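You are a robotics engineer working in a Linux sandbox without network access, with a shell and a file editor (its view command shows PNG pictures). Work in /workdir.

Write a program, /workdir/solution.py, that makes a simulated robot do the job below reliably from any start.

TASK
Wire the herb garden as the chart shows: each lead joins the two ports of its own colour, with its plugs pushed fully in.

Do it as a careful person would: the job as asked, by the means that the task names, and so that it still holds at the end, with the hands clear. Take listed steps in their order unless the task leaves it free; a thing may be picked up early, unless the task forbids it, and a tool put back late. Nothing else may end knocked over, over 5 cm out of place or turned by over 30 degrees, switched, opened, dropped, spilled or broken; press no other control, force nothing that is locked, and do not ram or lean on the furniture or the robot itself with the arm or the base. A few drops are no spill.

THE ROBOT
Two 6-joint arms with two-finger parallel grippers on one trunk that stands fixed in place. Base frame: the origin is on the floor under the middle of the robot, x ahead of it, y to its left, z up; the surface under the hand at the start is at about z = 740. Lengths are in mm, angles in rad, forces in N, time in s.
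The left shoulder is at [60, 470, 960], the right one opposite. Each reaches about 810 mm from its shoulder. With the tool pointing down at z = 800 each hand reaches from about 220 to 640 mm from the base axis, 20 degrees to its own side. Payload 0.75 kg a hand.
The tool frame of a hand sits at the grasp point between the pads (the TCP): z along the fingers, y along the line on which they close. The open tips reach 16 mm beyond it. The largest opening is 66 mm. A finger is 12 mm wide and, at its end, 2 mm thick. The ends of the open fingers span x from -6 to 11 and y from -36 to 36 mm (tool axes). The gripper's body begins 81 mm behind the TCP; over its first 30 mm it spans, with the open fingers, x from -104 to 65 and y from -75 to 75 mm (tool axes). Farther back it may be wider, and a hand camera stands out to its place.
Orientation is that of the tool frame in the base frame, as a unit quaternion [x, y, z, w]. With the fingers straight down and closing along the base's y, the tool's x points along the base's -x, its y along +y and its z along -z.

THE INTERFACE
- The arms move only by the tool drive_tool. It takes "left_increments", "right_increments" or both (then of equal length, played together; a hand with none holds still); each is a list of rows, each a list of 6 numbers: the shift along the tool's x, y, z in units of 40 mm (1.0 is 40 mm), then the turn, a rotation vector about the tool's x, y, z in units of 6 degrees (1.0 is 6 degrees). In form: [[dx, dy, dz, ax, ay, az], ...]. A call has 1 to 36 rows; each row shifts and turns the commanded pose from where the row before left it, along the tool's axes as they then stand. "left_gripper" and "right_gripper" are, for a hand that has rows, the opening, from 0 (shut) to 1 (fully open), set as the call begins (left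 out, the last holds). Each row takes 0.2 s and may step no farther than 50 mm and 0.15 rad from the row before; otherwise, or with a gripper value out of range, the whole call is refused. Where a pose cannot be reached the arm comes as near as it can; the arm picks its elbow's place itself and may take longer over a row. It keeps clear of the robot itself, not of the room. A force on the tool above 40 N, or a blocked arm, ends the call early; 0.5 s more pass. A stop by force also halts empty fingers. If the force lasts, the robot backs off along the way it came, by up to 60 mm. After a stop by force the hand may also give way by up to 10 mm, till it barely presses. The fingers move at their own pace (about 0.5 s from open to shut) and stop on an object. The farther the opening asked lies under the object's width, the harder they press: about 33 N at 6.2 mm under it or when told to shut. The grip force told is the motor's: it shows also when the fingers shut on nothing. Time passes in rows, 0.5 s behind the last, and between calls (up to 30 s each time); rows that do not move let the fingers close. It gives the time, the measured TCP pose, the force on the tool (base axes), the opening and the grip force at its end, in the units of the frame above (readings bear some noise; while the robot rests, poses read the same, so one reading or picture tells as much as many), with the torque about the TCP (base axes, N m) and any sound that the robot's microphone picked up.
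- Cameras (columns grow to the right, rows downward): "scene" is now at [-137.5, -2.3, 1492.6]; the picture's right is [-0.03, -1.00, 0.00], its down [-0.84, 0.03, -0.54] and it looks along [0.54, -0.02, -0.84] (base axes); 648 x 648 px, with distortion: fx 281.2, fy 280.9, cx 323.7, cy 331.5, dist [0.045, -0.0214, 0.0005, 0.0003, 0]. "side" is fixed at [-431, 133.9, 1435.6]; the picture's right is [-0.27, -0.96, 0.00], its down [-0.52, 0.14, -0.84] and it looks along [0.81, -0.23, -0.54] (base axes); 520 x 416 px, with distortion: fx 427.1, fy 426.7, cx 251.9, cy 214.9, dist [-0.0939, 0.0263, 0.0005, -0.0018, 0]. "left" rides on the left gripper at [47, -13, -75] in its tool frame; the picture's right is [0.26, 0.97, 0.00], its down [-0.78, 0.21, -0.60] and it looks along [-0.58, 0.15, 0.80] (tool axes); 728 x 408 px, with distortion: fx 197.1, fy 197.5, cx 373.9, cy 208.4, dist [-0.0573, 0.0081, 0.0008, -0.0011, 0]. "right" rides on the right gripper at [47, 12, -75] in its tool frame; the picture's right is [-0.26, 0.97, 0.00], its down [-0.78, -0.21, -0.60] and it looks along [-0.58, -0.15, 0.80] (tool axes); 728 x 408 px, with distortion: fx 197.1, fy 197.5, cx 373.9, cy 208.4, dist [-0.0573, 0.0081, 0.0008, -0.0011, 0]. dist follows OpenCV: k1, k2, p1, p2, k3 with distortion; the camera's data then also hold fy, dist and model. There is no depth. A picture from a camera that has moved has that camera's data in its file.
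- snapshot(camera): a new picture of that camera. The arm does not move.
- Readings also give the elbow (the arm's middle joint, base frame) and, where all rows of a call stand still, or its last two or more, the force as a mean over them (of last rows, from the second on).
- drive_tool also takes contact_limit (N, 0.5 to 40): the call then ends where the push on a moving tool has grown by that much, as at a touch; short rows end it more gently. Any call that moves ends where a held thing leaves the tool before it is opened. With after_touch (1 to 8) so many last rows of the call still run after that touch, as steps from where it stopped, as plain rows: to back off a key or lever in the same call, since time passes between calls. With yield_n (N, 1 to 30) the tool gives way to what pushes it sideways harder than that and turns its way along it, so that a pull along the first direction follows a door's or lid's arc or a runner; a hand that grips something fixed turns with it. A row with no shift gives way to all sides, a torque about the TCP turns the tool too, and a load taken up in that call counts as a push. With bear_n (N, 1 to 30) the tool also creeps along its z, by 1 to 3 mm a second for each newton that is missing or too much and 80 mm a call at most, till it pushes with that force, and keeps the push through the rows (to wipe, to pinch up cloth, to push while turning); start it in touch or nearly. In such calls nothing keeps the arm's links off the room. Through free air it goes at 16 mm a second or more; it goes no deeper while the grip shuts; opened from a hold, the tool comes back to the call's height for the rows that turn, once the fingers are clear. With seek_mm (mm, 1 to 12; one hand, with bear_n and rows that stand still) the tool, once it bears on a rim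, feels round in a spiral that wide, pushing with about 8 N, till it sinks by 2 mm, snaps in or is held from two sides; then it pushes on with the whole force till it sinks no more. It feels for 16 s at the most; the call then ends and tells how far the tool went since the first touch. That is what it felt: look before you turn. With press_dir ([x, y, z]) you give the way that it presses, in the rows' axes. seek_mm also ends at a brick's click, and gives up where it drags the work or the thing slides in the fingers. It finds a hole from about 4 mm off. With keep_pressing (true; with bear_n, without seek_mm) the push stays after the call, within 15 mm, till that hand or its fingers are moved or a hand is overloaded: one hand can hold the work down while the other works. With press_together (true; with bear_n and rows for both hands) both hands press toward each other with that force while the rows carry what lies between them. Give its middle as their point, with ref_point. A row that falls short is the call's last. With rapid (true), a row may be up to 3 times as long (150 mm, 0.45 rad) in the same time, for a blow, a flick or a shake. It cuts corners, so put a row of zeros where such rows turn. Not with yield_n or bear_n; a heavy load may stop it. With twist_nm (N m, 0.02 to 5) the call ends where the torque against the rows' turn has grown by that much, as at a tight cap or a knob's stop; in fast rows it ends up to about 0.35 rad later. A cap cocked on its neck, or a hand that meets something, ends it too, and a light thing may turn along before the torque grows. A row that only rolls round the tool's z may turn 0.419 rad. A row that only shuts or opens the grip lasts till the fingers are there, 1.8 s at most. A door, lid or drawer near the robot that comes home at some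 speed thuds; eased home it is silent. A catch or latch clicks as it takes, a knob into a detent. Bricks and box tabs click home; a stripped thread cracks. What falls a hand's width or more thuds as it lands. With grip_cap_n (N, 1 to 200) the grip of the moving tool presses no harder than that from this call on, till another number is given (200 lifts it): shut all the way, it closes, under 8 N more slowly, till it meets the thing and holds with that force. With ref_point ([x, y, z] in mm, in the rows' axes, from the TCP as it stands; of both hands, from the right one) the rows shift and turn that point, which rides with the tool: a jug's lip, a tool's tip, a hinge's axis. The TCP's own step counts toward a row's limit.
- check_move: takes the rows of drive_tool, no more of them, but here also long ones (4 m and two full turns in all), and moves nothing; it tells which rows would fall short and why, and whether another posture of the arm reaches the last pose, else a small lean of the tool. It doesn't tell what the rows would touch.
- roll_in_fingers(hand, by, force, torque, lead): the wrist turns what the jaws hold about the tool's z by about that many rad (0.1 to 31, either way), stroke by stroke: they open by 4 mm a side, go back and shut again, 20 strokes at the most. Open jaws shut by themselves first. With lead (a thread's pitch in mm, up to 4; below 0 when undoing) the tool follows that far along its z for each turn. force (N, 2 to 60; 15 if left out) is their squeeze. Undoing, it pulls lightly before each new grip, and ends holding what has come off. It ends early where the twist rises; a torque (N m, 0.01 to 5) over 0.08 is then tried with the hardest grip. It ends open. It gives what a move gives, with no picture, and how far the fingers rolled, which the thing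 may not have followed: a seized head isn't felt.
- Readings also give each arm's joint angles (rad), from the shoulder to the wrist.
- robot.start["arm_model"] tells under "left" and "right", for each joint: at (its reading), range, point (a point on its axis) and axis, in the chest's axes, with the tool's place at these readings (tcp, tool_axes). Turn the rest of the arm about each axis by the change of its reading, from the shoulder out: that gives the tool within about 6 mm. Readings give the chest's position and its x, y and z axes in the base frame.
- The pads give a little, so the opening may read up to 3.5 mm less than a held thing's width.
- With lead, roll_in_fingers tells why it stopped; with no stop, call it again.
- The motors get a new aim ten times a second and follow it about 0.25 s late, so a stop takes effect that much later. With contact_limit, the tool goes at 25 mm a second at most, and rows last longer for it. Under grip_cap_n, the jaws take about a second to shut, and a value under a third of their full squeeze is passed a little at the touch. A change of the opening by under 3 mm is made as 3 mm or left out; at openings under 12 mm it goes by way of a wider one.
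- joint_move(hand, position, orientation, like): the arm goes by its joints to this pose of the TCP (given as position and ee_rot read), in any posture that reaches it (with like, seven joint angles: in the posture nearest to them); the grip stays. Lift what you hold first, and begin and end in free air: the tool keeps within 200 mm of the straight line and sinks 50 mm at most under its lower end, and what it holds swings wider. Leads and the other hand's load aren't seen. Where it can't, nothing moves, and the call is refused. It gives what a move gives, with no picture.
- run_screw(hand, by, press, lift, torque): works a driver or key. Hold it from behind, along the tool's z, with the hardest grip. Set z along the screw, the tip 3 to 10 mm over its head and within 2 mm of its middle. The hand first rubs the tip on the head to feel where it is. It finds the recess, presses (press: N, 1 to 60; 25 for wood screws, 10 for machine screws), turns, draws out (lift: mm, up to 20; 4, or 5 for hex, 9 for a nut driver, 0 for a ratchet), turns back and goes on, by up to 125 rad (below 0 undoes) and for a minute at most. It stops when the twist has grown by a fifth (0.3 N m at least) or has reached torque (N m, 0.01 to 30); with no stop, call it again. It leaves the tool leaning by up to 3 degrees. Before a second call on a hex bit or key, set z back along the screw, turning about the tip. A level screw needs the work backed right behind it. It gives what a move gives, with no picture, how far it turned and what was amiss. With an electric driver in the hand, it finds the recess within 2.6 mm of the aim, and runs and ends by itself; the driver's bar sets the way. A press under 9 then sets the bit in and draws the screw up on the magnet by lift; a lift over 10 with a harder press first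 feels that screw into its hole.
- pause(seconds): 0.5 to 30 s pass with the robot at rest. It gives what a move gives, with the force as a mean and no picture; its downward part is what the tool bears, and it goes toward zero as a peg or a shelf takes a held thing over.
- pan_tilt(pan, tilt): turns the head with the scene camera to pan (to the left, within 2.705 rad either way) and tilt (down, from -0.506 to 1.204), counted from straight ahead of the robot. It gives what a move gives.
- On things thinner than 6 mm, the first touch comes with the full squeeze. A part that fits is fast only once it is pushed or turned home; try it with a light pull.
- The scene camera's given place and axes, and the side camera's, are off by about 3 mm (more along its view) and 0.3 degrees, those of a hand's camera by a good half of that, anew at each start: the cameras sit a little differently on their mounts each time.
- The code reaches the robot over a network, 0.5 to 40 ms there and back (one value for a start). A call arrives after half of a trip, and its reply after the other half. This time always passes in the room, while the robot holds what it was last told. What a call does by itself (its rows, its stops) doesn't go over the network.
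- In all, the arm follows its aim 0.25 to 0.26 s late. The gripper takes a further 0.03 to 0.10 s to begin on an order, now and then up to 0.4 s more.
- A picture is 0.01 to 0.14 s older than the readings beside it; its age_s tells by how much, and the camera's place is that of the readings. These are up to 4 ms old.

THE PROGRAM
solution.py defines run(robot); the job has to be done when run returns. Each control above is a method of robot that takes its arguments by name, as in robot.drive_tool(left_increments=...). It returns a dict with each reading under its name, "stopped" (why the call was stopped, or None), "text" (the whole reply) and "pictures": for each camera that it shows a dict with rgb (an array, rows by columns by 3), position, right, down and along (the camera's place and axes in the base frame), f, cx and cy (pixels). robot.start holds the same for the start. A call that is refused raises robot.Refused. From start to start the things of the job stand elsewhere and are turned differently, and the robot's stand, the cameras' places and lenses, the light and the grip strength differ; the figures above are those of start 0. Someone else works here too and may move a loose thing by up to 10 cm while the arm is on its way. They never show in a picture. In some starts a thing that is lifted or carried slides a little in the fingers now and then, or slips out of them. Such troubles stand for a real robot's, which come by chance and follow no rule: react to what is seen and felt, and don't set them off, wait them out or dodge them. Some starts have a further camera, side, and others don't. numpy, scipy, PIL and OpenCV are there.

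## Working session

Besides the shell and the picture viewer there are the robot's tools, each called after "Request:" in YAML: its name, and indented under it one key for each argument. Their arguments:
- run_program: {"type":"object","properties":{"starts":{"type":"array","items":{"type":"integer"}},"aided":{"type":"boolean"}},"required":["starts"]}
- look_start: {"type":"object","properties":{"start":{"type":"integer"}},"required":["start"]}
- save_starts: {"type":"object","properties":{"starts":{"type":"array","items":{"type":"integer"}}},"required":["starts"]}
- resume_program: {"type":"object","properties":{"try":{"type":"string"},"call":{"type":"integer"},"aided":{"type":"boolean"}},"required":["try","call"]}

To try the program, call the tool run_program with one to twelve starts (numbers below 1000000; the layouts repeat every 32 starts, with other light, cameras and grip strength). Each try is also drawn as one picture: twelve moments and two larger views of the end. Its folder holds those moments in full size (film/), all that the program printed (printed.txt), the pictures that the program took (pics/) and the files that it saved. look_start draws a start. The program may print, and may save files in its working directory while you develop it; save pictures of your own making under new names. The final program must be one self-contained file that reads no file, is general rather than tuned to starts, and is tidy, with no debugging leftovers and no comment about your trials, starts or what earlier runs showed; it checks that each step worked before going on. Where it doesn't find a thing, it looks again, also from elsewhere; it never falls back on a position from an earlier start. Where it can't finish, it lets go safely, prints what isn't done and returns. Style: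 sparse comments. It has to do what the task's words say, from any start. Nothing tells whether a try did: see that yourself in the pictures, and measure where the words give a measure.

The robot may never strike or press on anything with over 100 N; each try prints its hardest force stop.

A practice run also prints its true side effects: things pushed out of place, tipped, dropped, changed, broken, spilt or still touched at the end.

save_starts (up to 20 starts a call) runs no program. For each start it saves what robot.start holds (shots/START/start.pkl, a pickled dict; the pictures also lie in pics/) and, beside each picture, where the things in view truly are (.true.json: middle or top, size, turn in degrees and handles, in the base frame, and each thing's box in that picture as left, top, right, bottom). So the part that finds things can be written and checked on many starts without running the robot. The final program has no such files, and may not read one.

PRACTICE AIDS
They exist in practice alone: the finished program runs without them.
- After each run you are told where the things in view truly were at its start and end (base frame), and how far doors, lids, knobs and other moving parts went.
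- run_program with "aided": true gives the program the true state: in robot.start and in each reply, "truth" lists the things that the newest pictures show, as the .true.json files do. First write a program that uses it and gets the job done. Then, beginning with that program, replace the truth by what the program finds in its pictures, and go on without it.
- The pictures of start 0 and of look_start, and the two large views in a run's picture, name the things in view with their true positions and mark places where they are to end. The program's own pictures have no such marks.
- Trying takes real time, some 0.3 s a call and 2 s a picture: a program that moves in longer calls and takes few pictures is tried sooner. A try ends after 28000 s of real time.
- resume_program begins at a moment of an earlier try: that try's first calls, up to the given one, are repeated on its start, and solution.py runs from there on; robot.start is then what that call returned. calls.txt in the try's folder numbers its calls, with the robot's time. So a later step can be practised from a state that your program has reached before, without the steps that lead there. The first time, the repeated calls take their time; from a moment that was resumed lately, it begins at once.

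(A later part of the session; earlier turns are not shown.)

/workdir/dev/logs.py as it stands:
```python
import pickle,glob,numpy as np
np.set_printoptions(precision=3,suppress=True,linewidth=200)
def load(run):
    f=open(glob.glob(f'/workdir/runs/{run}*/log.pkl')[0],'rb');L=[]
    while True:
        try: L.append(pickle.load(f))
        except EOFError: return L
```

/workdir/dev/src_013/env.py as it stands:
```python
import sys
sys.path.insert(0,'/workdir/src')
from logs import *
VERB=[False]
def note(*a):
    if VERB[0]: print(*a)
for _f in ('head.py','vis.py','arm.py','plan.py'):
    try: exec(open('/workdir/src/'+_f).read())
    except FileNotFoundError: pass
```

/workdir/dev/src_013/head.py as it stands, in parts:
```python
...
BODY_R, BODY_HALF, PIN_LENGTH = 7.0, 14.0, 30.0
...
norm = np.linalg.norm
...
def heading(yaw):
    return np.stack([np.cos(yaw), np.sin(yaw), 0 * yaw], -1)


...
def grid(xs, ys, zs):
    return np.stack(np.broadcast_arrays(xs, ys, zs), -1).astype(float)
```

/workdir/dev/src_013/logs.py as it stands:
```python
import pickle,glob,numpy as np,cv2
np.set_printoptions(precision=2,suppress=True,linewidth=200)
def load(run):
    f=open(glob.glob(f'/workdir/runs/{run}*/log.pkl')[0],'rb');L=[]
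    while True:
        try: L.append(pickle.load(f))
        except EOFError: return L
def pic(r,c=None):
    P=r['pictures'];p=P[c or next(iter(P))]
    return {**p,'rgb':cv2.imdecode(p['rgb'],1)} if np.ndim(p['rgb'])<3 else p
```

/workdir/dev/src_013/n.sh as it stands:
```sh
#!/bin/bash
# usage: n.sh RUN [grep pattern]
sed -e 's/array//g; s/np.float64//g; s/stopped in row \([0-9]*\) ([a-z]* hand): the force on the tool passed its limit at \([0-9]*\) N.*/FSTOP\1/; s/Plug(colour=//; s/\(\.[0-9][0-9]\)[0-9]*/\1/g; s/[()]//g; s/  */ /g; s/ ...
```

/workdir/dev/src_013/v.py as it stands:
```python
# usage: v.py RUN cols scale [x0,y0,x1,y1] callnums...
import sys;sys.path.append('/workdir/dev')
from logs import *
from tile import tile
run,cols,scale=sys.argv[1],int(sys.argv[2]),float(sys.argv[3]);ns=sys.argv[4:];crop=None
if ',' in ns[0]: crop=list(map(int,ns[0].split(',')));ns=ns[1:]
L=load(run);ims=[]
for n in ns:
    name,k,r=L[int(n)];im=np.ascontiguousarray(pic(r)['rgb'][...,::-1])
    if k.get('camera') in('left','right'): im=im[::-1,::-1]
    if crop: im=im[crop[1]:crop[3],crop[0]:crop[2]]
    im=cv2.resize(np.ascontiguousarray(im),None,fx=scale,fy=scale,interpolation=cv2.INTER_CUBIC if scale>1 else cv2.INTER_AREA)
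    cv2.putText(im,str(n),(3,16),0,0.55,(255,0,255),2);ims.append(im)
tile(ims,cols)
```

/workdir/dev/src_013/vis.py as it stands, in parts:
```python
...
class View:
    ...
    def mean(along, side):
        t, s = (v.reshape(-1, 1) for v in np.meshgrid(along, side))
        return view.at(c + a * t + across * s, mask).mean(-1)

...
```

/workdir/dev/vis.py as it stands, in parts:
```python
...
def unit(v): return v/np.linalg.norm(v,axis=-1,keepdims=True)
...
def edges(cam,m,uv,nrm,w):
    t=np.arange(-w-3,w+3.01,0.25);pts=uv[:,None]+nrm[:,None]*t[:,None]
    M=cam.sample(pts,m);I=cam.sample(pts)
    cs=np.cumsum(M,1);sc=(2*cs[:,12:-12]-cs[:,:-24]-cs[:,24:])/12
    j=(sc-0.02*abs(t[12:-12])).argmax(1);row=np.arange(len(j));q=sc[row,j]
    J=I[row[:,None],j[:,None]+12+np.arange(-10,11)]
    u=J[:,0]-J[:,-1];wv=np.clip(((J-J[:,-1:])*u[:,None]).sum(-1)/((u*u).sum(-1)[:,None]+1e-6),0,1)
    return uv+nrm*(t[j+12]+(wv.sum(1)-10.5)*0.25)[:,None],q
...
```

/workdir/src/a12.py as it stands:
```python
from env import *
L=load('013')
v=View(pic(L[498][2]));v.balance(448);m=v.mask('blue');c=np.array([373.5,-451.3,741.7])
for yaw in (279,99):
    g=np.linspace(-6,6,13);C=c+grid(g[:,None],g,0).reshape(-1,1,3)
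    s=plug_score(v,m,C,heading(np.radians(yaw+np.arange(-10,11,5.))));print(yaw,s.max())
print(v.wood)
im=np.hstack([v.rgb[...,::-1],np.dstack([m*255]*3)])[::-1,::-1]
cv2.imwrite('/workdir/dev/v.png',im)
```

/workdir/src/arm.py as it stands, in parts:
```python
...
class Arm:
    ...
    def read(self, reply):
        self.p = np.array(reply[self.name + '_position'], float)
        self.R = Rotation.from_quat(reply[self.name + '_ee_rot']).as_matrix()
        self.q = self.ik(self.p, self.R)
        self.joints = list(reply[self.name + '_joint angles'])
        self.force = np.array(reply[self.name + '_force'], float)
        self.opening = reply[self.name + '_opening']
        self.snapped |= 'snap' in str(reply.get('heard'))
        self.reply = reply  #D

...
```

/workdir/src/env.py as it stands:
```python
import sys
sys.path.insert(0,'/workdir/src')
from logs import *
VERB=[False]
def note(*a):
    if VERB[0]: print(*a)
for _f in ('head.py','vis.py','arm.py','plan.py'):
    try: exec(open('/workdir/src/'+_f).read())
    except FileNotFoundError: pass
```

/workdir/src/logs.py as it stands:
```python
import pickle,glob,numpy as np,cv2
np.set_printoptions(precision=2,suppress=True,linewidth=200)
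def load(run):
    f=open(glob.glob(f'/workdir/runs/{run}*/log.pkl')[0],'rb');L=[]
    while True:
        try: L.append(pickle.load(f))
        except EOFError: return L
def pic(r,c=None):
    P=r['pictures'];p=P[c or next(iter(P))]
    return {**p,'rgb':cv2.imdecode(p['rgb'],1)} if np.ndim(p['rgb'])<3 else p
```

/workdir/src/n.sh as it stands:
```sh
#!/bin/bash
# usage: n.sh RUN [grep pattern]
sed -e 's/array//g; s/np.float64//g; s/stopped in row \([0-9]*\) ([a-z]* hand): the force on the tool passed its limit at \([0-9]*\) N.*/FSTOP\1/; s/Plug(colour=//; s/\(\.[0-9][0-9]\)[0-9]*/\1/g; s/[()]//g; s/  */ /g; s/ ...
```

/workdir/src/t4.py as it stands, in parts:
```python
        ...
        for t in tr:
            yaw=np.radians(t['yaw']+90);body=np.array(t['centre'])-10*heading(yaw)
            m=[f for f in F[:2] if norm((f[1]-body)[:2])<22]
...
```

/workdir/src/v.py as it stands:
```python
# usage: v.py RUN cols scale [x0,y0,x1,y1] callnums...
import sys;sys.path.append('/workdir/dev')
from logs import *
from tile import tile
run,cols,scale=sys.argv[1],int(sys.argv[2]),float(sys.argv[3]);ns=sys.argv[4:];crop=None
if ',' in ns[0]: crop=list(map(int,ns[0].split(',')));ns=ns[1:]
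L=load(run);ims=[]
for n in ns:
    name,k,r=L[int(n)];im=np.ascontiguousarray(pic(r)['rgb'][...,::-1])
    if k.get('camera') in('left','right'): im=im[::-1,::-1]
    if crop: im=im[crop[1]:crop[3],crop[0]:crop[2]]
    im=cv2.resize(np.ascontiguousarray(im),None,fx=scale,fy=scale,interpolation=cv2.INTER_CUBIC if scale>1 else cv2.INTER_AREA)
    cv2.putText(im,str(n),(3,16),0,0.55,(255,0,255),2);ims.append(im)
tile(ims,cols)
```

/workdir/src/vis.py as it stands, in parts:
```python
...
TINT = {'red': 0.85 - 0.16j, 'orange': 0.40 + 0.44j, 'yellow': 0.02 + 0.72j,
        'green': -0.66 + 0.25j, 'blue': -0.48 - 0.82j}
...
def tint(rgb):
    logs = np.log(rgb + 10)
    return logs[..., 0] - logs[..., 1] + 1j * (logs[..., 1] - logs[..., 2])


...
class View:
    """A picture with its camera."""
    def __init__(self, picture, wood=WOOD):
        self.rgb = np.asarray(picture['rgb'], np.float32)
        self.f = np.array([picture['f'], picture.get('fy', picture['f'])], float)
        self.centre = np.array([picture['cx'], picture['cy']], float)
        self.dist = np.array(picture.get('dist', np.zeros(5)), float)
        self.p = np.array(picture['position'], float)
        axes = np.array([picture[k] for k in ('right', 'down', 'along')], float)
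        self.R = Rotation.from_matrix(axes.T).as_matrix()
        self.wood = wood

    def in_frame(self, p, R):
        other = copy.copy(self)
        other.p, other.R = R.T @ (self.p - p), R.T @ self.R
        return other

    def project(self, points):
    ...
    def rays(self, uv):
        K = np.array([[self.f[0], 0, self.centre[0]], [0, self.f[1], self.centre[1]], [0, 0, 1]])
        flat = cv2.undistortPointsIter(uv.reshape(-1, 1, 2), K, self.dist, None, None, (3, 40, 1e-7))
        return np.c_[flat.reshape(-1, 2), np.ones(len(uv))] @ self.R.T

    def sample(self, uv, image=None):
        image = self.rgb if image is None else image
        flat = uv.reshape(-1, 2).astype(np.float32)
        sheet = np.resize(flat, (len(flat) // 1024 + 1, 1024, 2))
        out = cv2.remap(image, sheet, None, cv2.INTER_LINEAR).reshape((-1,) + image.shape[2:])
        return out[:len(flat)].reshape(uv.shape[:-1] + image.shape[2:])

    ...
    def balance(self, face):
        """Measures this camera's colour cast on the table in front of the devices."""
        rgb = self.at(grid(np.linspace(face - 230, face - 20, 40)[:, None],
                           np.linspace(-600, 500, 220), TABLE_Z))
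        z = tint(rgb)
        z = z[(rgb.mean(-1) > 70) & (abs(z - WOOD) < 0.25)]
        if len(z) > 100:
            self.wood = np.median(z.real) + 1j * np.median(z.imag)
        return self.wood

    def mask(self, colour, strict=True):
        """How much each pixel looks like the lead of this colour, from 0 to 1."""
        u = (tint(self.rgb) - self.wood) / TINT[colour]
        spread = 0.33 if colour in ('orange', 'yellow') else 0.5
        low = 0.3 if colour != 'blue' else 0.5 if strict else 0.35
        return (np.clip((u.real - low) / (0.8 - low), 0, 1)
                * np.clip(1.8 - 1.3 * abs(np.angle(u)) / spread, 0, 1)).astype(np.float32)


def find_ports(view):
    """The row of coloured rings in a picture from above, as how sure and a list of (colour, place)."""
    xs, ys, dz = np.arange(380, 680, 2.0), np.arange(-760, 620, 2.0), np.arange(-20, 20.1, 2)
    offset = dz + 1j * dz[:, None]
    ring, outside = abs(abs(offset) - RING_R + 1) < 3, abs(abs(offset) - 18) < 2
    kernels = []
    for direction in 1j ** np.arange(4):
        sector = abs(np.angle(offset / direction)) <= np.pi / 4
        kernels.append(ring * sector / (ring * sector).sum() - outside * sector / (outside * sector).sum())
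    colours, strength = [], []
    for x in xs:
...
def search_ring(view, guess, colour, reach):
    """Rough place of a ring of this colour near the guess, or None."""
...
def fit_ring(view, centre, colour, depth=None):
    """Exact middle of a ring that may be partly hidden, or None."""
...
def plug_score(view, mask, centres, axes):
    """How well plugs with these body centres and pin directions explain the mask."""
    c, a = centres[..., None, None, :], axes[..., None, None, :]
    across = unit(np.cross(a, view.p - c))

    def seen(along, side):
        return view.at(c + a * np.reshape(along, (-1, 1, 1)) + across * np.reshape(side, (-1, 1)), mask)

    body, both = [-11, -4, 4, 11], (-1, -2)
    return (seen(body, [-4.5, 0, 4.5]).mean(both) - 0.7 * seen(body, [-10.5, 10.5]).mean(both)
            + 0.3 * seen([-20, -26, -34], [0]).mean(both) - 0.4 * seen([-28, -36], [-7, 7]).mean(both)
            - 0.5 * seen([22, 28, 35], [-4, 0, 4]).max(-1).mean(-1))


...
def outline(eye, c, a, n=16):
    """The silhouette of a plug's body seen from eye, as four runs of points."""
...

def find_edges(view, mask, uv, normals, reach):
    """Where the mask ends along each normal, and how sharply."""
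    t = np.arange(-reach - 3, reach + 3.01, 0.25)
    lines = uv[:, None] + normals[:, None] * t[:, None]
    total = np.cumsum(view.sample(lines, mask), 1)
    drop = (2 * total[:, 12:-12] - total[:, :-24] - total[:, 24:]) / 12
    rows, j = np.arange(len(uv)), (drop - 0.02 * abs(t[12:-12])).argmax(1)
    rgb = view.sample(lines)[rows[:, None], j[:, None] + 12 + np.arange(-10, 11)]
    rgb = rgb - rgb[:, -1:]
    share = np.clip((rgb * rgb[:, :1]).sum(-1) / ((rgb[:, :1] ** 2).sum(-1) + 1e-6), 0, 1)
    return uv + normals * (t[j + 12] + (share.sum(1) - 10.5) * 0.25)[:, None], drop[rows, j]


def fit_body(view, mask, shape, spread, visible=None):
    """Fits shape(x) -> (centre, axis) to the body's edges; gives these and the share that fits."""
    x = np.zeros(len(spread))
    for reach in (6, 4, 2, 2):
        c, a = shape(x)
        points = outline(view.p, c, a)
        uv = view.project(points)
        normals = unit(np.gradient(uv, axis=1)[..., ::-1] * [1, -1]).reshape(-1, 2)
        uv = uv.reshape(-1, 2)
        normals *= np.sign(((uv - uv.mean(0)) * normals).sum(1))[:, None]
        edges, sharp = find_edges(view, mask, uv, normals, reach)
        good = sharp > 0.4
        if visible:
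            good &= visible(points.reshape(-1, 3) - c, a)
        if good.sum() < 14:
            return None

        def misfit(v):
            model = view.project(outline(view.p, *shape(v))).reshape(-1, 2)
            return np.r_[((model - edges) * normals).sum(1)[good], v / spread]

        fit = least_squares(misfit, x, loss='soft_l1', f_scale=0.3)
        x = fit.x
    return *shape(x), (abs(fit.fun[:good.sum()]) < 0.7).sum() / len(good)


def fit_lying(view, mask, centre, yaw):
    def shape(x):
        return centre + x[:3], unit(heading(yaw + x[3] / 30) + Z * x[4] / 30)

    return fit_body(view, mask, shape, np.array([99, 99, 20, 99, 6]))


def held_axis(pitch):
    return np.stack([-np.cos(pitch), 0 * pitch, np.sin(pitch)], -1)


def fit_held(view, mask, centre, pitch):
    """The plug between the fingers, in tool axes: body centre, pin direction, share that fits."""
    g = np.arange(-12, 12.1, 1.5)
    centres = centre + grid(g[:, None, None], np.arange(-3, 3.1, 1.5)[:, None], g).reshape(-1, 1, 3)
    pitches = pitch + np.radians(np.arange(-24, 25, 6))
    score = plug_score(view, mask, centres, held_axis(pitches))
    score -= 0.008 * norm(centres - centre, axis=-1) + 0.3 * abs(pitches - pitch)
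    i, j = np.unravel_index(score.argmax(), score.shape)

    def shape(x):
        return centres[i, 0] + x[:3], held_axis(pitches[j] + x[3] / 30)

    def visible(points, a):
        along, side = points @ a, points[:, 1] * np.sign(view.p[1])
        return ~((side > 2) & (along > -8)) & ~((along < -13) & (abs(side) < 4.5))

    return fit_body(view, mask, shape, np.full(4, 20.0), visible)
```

```bash
cd /workdir/src; python3 - <<'E'
s=open('t4.py').read()
s=s.replace("yaw=np.radians(t['yaw']+90);body","yaw=np.radians(t['yaw']+90);K=np.array([x for x in T if x['name']==c+' lead'][0]['corners']);d=np.array(t['centre'])-K[norm(K-t['centre'],axis=1).argmin()];yaw+=np.pi*(d@heading(yaw)<0);body")
open('t4.py','w').write(s)
E
python3 t4.py; sed -i 's/seen(\[22, 28, 35\], \[-4, 0, 4\])/seen([21, 27, 34], [-8, -4, 0, 4, 8])/' vis.py; python3 t4.py;  python3 a12.py 2>/dev/null; cp vis.py /tmp/vis_new.py; cp ../dev/src_013/vis.py vis.py; python3 t4.py; cp /tmp/vis_new.py vis.py
```

```text
miss [(19, 'yellow', [359.0, 133.0, 753.0])]
flips [(8, 'blue', 0.69), (10, 'orange', 0.86), (10, 'blue', 0.33), (20, 'blue', 0.67), (27, 'blue', 0.63)]
[(0.1, 15, 'orange'), (0.32, 17, 'orange'), (0.43, 25, 'orange'), (0.45, 9, 'orange'), (0.45, 27, 'orange'), (0.46, 19, 'orange'), (0.47, 22, 'yellow'), (0.48, 5, 'orange')]
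[ 1.58  5.75 19.  ] 8.45891809463501
miss [(19, 'yellow', [359.0, 133.0, 753.0])]
flips [(10, 'blue', 0.33), (27, 'blue', 0.63)]
[(0.1, 15, 'orange'), (0.32, 17, 'orange'), (0.45, 9, 'orange'), (0.45, 25, 'orange'), (0.45, 27, 'orange'), (0.46, 19, 'orange'), (0.48, 22, 'yellow'), (0.49, 5, 'orange')]
[ 1.58  5.9  19.  ] 8.681889772415161
279 1.1099532
99 0.6535075
(0.013936043+0.082847595j)
miss [(19, 'yellow', [359.0, 133.0, 753.0])]
flips [(1, 'orange', 0.81), (9, 'blue', 0.53), (10, 'orange', 0.88), (10, 'blue', 0.45), (19, 'blue', 0.69), (28, 'blue', 0.58), (28, 'blue', 0.54)]
[(0.17, 15, 'orange'), (0.21, 28, 'orange'), (0.32, 17, 'orange'), (0.41, 25, 'orange'), (0.44, 9, 'orange'), (0.44, 13, 'orange'), (0.45, 27, 'orange'), (0.46, 5, 'orange')]
[ 1.92  5.73 19.67] 7.479997873306274
```

```bash
cd /workdir/src; python3 - <<'E'
s=open('vis.py').read()
s=s.replace('''        self.wood = wood

''','''        self.wood, self.masks = wood, {}

''')
s=s.replace('''            self.wood = np.median(z.real) + 1j * np.median(z.imag)
''','''            self.wood, self.masks = np.median(z.real) + 1j * np.median(z.imag), {}
''')
a=s.index('        u = (tint(self.rgb) - self.wood) / TINT[colour]');b=s.index('def find_ports')
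s=s[:a]+'''        low = 0.3 if colour != 'blue' else 0.5 if strict else 0.35
        if (colour, low) not in self.masks:
            u = (tint(self.rgb) - self.wood) / TINT[colour]
            spread = 0.33 if colour in ('orange', 'yellow') else 0.5
            self.masks[colour, low] = np.float32(np.clip((u.real - low) / (0.8 - low), 0, 1)
                                                 * np.clip(1.8 - 1.3 * abs(np.angle(u)) / spread, 0, 1))
        return self.masks[colour, low]

    def foreign(self, colour):
        """Where leads of other colours are, without the thin fringes that colours have at their edges."""
        others = np.max([self.mask(c) for c in TINT if c != colour], 0)
        return cv2.morphologyEx(np.maximum(others - self.mask(colour), 0), cv2.MORPH_OPEN, np.ones((3, 3)))


'''+s[b:]
s=s.replace('''def fit_body(view, mask, shape, spread, visible=None):''','''def fit_body(view, colour, shape, spread, visible=None):''')
s=s.replace('''    x = np.zeros(len(spread))
    for reach in (6, 4, 2, 2):''','''    x, mask = np.zeros(len(spread)), view.mask(colour)
    hidden = cv2.dilate(view.foreign(colour), np.ones((5, 5)))
    for reach in (6, 4, 2, 2):''')
s=s.replace("        good = sharp > 0.4\n","        good = (sharp > 0.4) & (view.sample(edges, hidden) < 0.6)\n")
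s=s.replace("def fit_lying(view, mask, centre, yaw):","def fit_lying(view, colour, centre, yaw):").replace("fit_body(view, mask, shape, np.array([99, 99, 20, 99, 6]))","fit_body(view, colour, shape, np.array([99, 99, 10, 99, 6]))")
a=s.index('def fit_held')
s=s[:a]+'''def fit_held(view, colour, centre, pitch):
    """The plug between the fingers, in tool axes: body centre and pitch; or None."""
    g = np.arange(-12, 12.1, 1.5)
    centres = centre + grid(g[:, None, None], np.arange(-2, 2.1, 1)[:, None], g).reshape(-1, 1, 3)
    pitches = pitch + np.radians(np.arange(-24, 25, 6))
    score = plug_score(view, view.mask(colour) + view.foreign(colour) / 2, centres, held_axis(pitches))
    score -= 0.012 * norm(centres - centre, axis=-1) + 0.3 * abs(pitches - pitch)
    i, j = np.unravel_index(score.argmax(), score.shape)

    def shape(x):
        return centres[i, 0] + x[:3], held_axis(pitches[j] + x[3] / 30)

    def visible(points, a):
        along, side = points @ a, points[:, 1] * np.sign(view.p[1])
        return ~((side > 2) & (along > -8)) & ~((along < -13) & (abs(side) < 4.5))

    fit = fit_body(view, colour, shape, np.array([8, 2, 6, 10]), visible)
    note('      held fit', score.max(), fit)  #D
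    if fit is None or fit[2] < 0.22 or (abs(fit[0] - [5, 0, 12]) > [17, 6, 13]).any():
        return None
    return fit[0], np.arctan2(fit[1][2], -fit[1][0])
'''
open('vis.py','w').write(s)
E
cat > t5.py <<'E'
from env import *
import re
L=load('013');N=open(glob.glob('../runs/013*/notes.txt')[0]).read().split('\n')
wood={};col=None;prev=None
for i,l in enumerate(N):
    m=re.match(r"PLUG Plug\(colour='(\w+)'",l)
    if m: col=m[1]
    m=re.match(r'\s+pic (\d+) (left|right)',l)
    if l.startswith('      shut'): prev=np.array(eval(re.sub(r'(\d\.?)\s+(?=[-\d])',r'\1,',l[l.index('['):]))),np.radians(30);k=0
    if not m: continue
    n=int(m[1]);cam=m[2]
    if cam not in wood: wood[cam]=View(pic(L[n][2])).balance(448)
    if not N[i+1].startswith('      held'): continue
    k+=1
    if k>3: continue
    v=View(pic(L[n][2]),wood[cam]);r=L[n][2]
    j=n
    while cam+'_position' not in L[j][2]: j-=1
    r=L[j][2];p=np.array(r[cam+'_position']);R=Rotation.from_quat(r[cam+'_ee_rot']).as_matrix()
    f=fit_held(v.in_frame(p,R),col,*prev)
    print(n,cam[0],col,prev[0] if k==1 else '',f and (np.round(f[0],1),round(np.degrees(f[1]),1)),'| old',re.sub(r'array|np.float64|[()]| ','',N[i+1])[4:32])
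    if f: prev=f
E
python3 t5.py | sed 's/array//;s/np.float64//' | head -60; echo ${wood}
```

```text
34 r yellow [ 6.5  0.  18.3] (([ 6.8, -3. , 16.1]), (32.7)) | old [6.9,-2.9,15.8],32.8,0.5512.
38 r yellow  (([ 6.2, -3.1, 17.4]), (30.1)) | old [6.1,-3.2,17.5],30.0,0.4512.
43 r yellow  (([ 7.2, -2.5, 15.5]), (27.1)) | old [7.2,-2.5,15.6],26.9,0.512.5
110 r red [ 5.6 -2.9 18.2] (([ 4.8, -3.4, 17.1]), (30.1)) | old [4.7,-3.4,17.3],29.9,0.4412.
115 r red  (([ 5.1, -2.8, 17.3]), (30.1)) | old [5.1,-2.8,17.2],30.3,0.4112.
117 r red  (([ 5. , -3.2, 17.2]), (29.5)) | old [5.1,-3.2,17.1],29.7,0.3912.
210 r red [ 5.6 -3.4 15.4] (([ 5.2, -3.2, 15.5]), (30.1)) | old [5.1,-3.2,15.5],29.9,0.4412.
215 r red  (([ 5. , -2.8, 16.2]), (29.7)) | old [4.9,-2.8,16.3],29.5,0.4112.
217 r red  (([ 5.1, -3.1, 16.2]), (29.2)) | old [5.1,-3.,16.1],29.3,0.3912.5
309 r red [ 3.8 -3.2 15.9] (([ 3.7, -3.1, 15.4]), (31.1)) | old [3.5,-3.2,15.9],30.6,0.5212.
313 r red  (([ 3.5, -3.1, 17.4]), (29.3)) | old [3.5,-3.,17.3],29.5,0.4712.5
318 r red  (([ 3.2, -3.1, 17.1]), (29.3)) | old [3.2,-3.1,17.],29.3,0.4812.5
416 l red [ 5.4  0.  18.8] (([ 6.2, -1.7, 15.1]), (31.1)) | old [6.2,-1.7,15.2],31.0,0.4712.
422 l red  (([ 6.4, -1.9, 14.6]), (30.8)) | old [6.4,-1.9,14.4],30.9,0.5212.
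424 l red  (([ 6.5, -1.5, 14.7]), (31.1)) | old [6.4,-1.5,14.8],30.9,0.4712.
545 r blue [ 5.5 -3.2 18.8] (([ 6.9, -3.2, 14.9]), (29.5)) | old [7.,-3.2,14.8],29.6,0.4712.5
549 r blue  (([ 7.3, -3.1, 14.7]), (29.1)) | old [7.3,-3.1,14.5],29.3,0.4812.
554 r blue  (([ 7.9, -3. , 13.9]), (21.2)) | old [7.9,-3.,13.9],21.2,0.512.50
614 r green [ 8.7 -3.2 16.2] (([ 9.7, -2.7, 12.4]), (32.8)) | old [9.8,-2.7,12.2],33.7,0.512.5
620 r green  (([ 9.5, -3.2, 12.9]), (31.5)) | old [9.4,-3.3,12.9],31.5,0.3312.
622 r green  (([ 9.3, -3.2, 13.1]), (31.3)) | old [9.3,-3.2,13.1],31.1,0.3612.
701 r green [ 4.9 -2.7 17.7] (([ 8.1, -2.7, 12.4]), (36.1)) | old [8.3,-2.6,11.9],36.8,0.4712.
706 r green  (([ 7.6, -2.9, 13.1]), (36.1)) | old [7.6,-2.8,13.],36.1,0.2812.5
708 r green  (([ 7.5, -3. , 13.8]), (35.3)) | old [7.5,-3.,13.8],35.3,0.312.50
792 r green [ 5.5 -2.6 18.1] (([ 7.2, -2.8, 14.3]), (31.9)) | old [7.1,-2.9,14.4],31.7,0.5512.
797 r green  (([ 6.8, -3.2, 15.9]), (30.3)) | old [6.7,-3.2,16.1],30.1,0.312.5
799 r green  (([ 6.5, -3.2, 16.2]), (29.5)) | old [6.5,-3.2,16.1],29.7,0.2812.
882 r green [ 5.5 -2.9 16.5] (([ 6.6, -2.8, 14. ]), (34.4)) | old [6.7,-2.8,13.8],34.6,0.5212.
887 r green  (([ 5.5, -3.5, 15.5]), (32.6)) | old [5.6,-3.5,15.5],32.9,0.312.5
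889 r green  (([ 6. , -3.2, 15.3]), (32.7)) | old [6.,-3.2,15.2],32.9,0.3312.5
967 r green [11.3 -2.8 17.9] (([13.1, -3. , 13.3]), (31.7)) | old [13.1,-3.,13.3],31.7,0.5512.
971 r green  (([13.4, -3.1, 13.6]), (31.9)) | old [13.4,-3.1,13.6],31.8,0.4112
976 r green  (([14.5, -2.9, 13.8]), (26.1)) | old [14.4,-2.9,13.9],25.8,0.4512
1073 l red [ 2.7 -1.7 19.4] (([ 8.1, -1.9, 14.9]), (28.9)) | old [9.6,-2.9,10.4],30.6,0.3812.
1077 l red  (([ 6.6, -1.7, 16.6]), (24.3)) | old [8.6,5.8,45.6],28.4,0.2812.5
1079 l red  (([ 6.8, -1.7, 11.3]), (-4.0)) | old None12.50[[398.0,189.0,808.0
1208 r green [ 6.9 -3.  17.1] (([ 6.9, -3. , 17. ]), (29.8)) | old [6.7,-3.1,17.5],29.4,0.5312.
1213 r green  (([ 6.7, -2.9, 17.2]), (28.2)) | old [6.7,-2.9,17.4],27.9,0.4812.
1215 r green  (([ 6.7, -3.1, 17.7]), (27.4)) | old [6.6,-3.1,17.9],27.3,0.5212.
1296 r green [ 4.7 -3.1 16.8] (([ 4.7, -3.1, 15.5]), (29.0)) | old [4.8,-3.,15.4],29.2,0.5312.5
1300 r green  (([ 4.8, -2.9, 15.7]), (26.9)) | old [4.8,-2.9,15.7],26.8,0.512.5
1305 r green  (([ 5.2, -2.5, 14.4]), (28.2)) | old [5.2,-2.6,14.6],28.0,0.4512.
1384 r green [ 5.1 -3.  17.5] (([ 5.4, -3.2, 15.9]), (29.4)) | old [5.5,-3.1,15.8],29.6,0.4712.
1388 r green  (([ 5.7, -3.2, 15.7]), (28.6)) | old [5.6,-3.3,15.8],28.4,0.4812.
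1393 r green  (([ 5.6, -3.1, 15.5]), (23.3)) | old [5.6,-3.2,15.5],23.2,0.4812.
```

```bash
cd /workdir/src; cat > a13.py <<'E'
from env import *
L=load('013');v=View(pic(L[855][2]))
def ray(u,w): return v.rays(np.array([[u/2.6+60,w/2.6+170]]))[0]
def atz(u,w,z): r=ray(u,w);return v.p+r*(z-v.p[2])/r[2]
def atx(u,w,x): r=ray(u,w);return v.p+r*(x-v.p[0])/r[0]
f=atz(610,396,740);print('front foot',f);t=atx(608,366,f[0]);print('front top',t);print('back top',atz(606,317,t[2]),'pole',atz(605,322,t[2]))
f=atz(1000,380,740);print('pump foot',f);print('tank top centre if 35 behind',atx(1015,282,f[0]+35));print('fan top',atx(1112,268,f[0]+35))
print('planter foot',atz(790,296,740),atx(790,250,atz(790,296,740)[0]))
E
python3 a13.py
```

```text
front foot [448.73  64.69 740.  ]
front top [448.73  62.03 800.75]
back top [531.62  65.4  800.75] pole [522.85  66.59 800.75]
pump foot [ 448.57 -447.    740.  ]
tank top centre if 35 behind [ 483.57 -424.73  882.66]
fan top [ 483.57 -531.4   898.66]
planter foot [ 617.45 -193.45  740.  ] [ 617.45 -183.22  826.47]
```

```bash
cd /workdir/src; W=120 ./n.sh 013 | grep -B1 " final" | grep -v '^--'; python3 v.py 013 3 2.4 270,130,470,310 $(./n.sh 013 | grep -B1 " final" | grep pic | awk '{print $2}')
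```

```text
 pic 62 right
 final [[439.0, 65.0, 782.0], 91.0, 90]
 pic 347 right
 final [[451.0, -108.0, 782.0], -91.0, 91]
 pic 580 right
 final [[446.0, -430.0, 782.0], -97.0, 91]
 pic 1038 right
 final [[434.0, -234.0, 781.0], 87.0, 91]
 pic 1103 left
 final [[442.0, 177.0, 803.0], 149.0, 140]
 pic 1422 right
 final [[447.0, -340.0, 782.0], 92.0, 91]
```

View /workdir/dev/v.png

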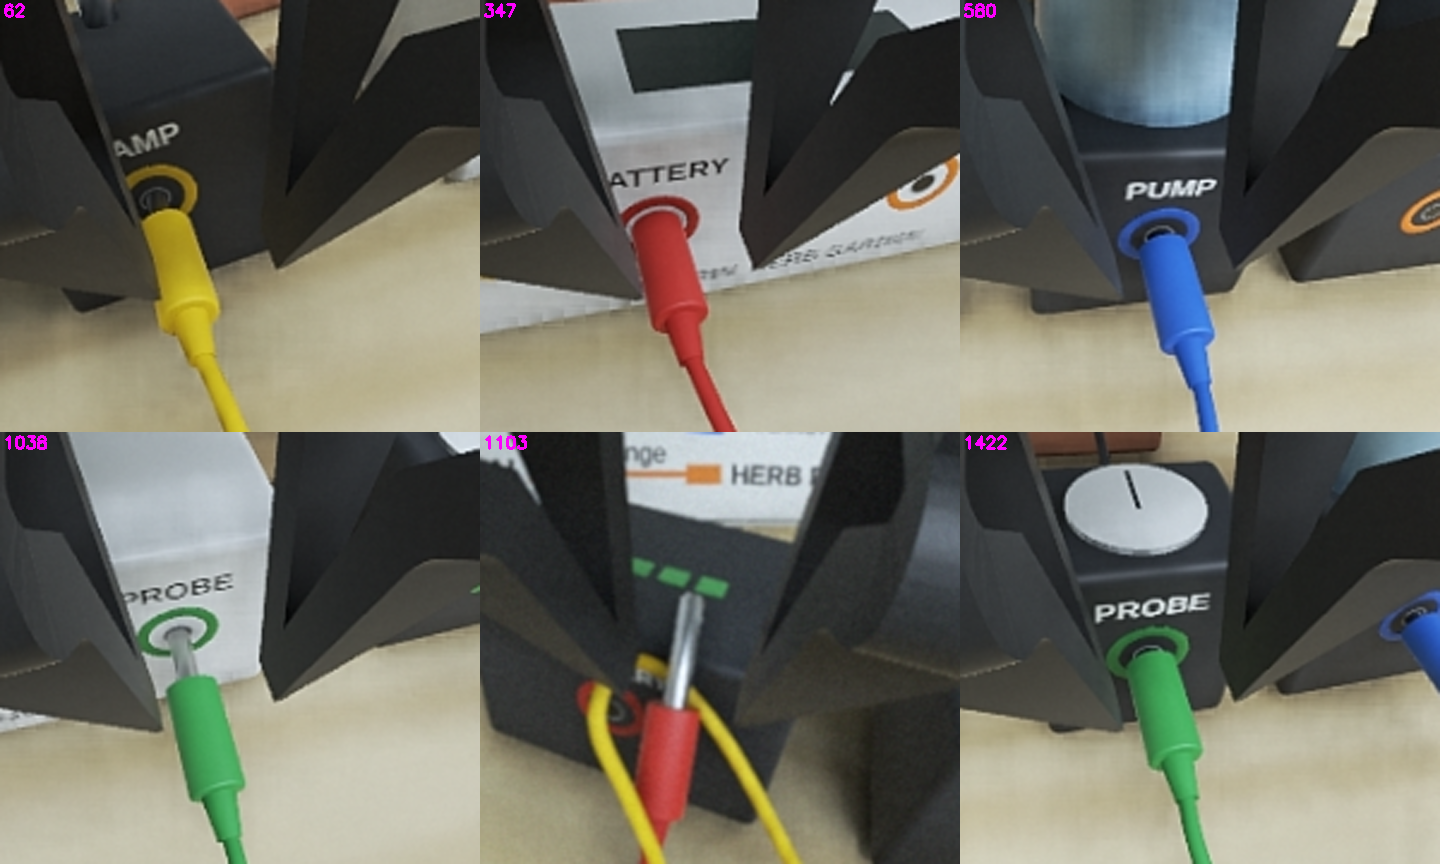

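```bash
cd /workdir/src; python3 - <<'E'
s=open('vis.py').read()
s=s.replace('''        points = outline(view.p, c, a)
        uv = view.project(points)
        normals = unit(np.gradient(uv, axis=1)[..., ::-1] * [1, -1]).reshape(-1, 2)
        uv = uv.reshape(-1, 2)
        normals *= np.sign(((uv - uv.mean(0)) * normals).sum(1))[:, None]
''','''        points, uv, normals = contour(view, c, a)
''').replace("visible(points.reshape(-1, 3) - c, a)","visible(points - c, a)")
s=s.replace('''def find_edges(''','''def contour(view, c, a):
    """The silhouette's points, their pixels and the outward normals there."""
    points = outline(view.p, c, a)
    uv = view.project(points)
    normals = unit(np.gradient(uv, axis=1)[..., ::-1] * [1, -1]).reshape(-1, 2)
    uv = uv.reshape(-1, 2)
    return points.reshape(-1, 3), uv, normals * np.sign(((uv - uv.mean(0)) * normals).sum(1))[:, None]


def find_edges(''')
s=s.replace("def fit_body(view, colour, shape, spread, visible=None):","def fit_body(view, colour, shape, spread, visible=None, reaches=(6, 4, 2, 2)):").replace("for reach in (6, 4, 2, 2):","for reach in reaches:")
s+='''

def fit_seated(view, colour, mouth):
    """The gap between the face and the body of a plug in this port, or None if there is none."""
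    mask = view.mask(colour) + view.foreign(colour) / 2

    def placed(gap, yaw, pitch, y=0.0, z=0.0):
        a = unit(np.array([1, yaw / 30, pitch / 30]))
        return mouth + [0, y, z] - (BODY_HALF + gap) * a, a

    def contrast(guess):
        _, uv, normals = contour(view, *placed(*guess))
        return (view.sample(uv - 1.5 * normals, mask) - view.sample(uv + 1.5 * normals, mask)).mean()

    guess = max(itertools.product(np.arange(0, 27, 1.5), (0, -2, 2, -4, 4), (0, -2, 2)), key=contrast)
    fit = fit_body(view, colour, lambda x: placed(*(np.r_[guess, 0, 0] + x)), np.array([10, 5, 1.5, 0.7, 0.3]),
                   reaches=(2, 1.5, 1.5))
    note('      seated', guess, contrast(guess), fit)  #D
    if contrast(guess) < 0.3 or fit is None or fit[2] < 0.3:
        return None
    return (mouth - fit[0] - BODY_HALF * fit[1])[0]
'''
open('vis.py','w').write(s)
E
cat > t6.py <<'E'
from env import *
import time
L=load('013');VERB[0]=True
wood={'right':View(pic(L[10][2])).balance(448)}
for n,c,m,g in ((62,'yellow',[456.6,61.9,776.6],12),(347,'red',[457,-111.7,777.6],0),(580,'blue',[458,-434.4,779],5),(1038,'green',[457.5,-239,778],17),(1422,'green',[458,-345,778],4)):
    v=View(pic(L[n][2]),wood['right']);m=np.array(m);t=time.time()
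    r=search_ring(v,m,c,8);print(n,'search',r)
    r=fit_ring(v,m if r is None else r,c,m[0])
    print(n,c,'true',g,'est',r is not None and fit_seated(v,c,r),time.time()-t)
E
python3 t6.py | sed 's/array//g;s/np.float64//g'
```

```text
62 search [464.31  58.98 767.78]
      ring [454.12  60.86 775.93] 39
      seated ((10.5), 2, 0) 0.5904223 (([429.23,  60.07, 773.98]), ([ 1.  , -0.01,  0.08]), (0.640625))
62 yellow true 12 est 10.928456597328251 0.1873180866241455
347 search [ 463.33 -116.47  768.  ]
347 red true 0 est False 0.008087396621704102
580 search [ 447.25 -432.43  787.16]
      ring [ 453.4  -435.55  778.32] 37
      seated ((4.5), 0, -2) 0.7604091 (([ 434.13, -435.34,  779.4 ]), ([ 1.  , -0.02, -0.05]), (0.78125))
580 blue true 5 est 5.2869291318784875 0.13467121124267578
1038 search [ 452.44 -238.19  778.35]
      ring [ 452.62 -238.26  777.59] 44
      seated ((18.0), 0, 0) 0.8603076 (([ 421.14, -238.33,  777.11]), ([1.  , 0.  , 0.01]), (0.90625))
1038 green true 17 est 17.488970216582562 0.1145317554473877
1422 search [ 452.63 -344.2   779.41]
      ring [ 453.68 -344.92  777.08] 31
      seated ((4.5), 0, -2) 0.7574349 (([ 434.96, -344.64,  778.42]), ([ 1.  , -0.  , -0.07]), (0.796875))
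1422 green true 4 est 4.7528038057076785 0.1238105297088623
```

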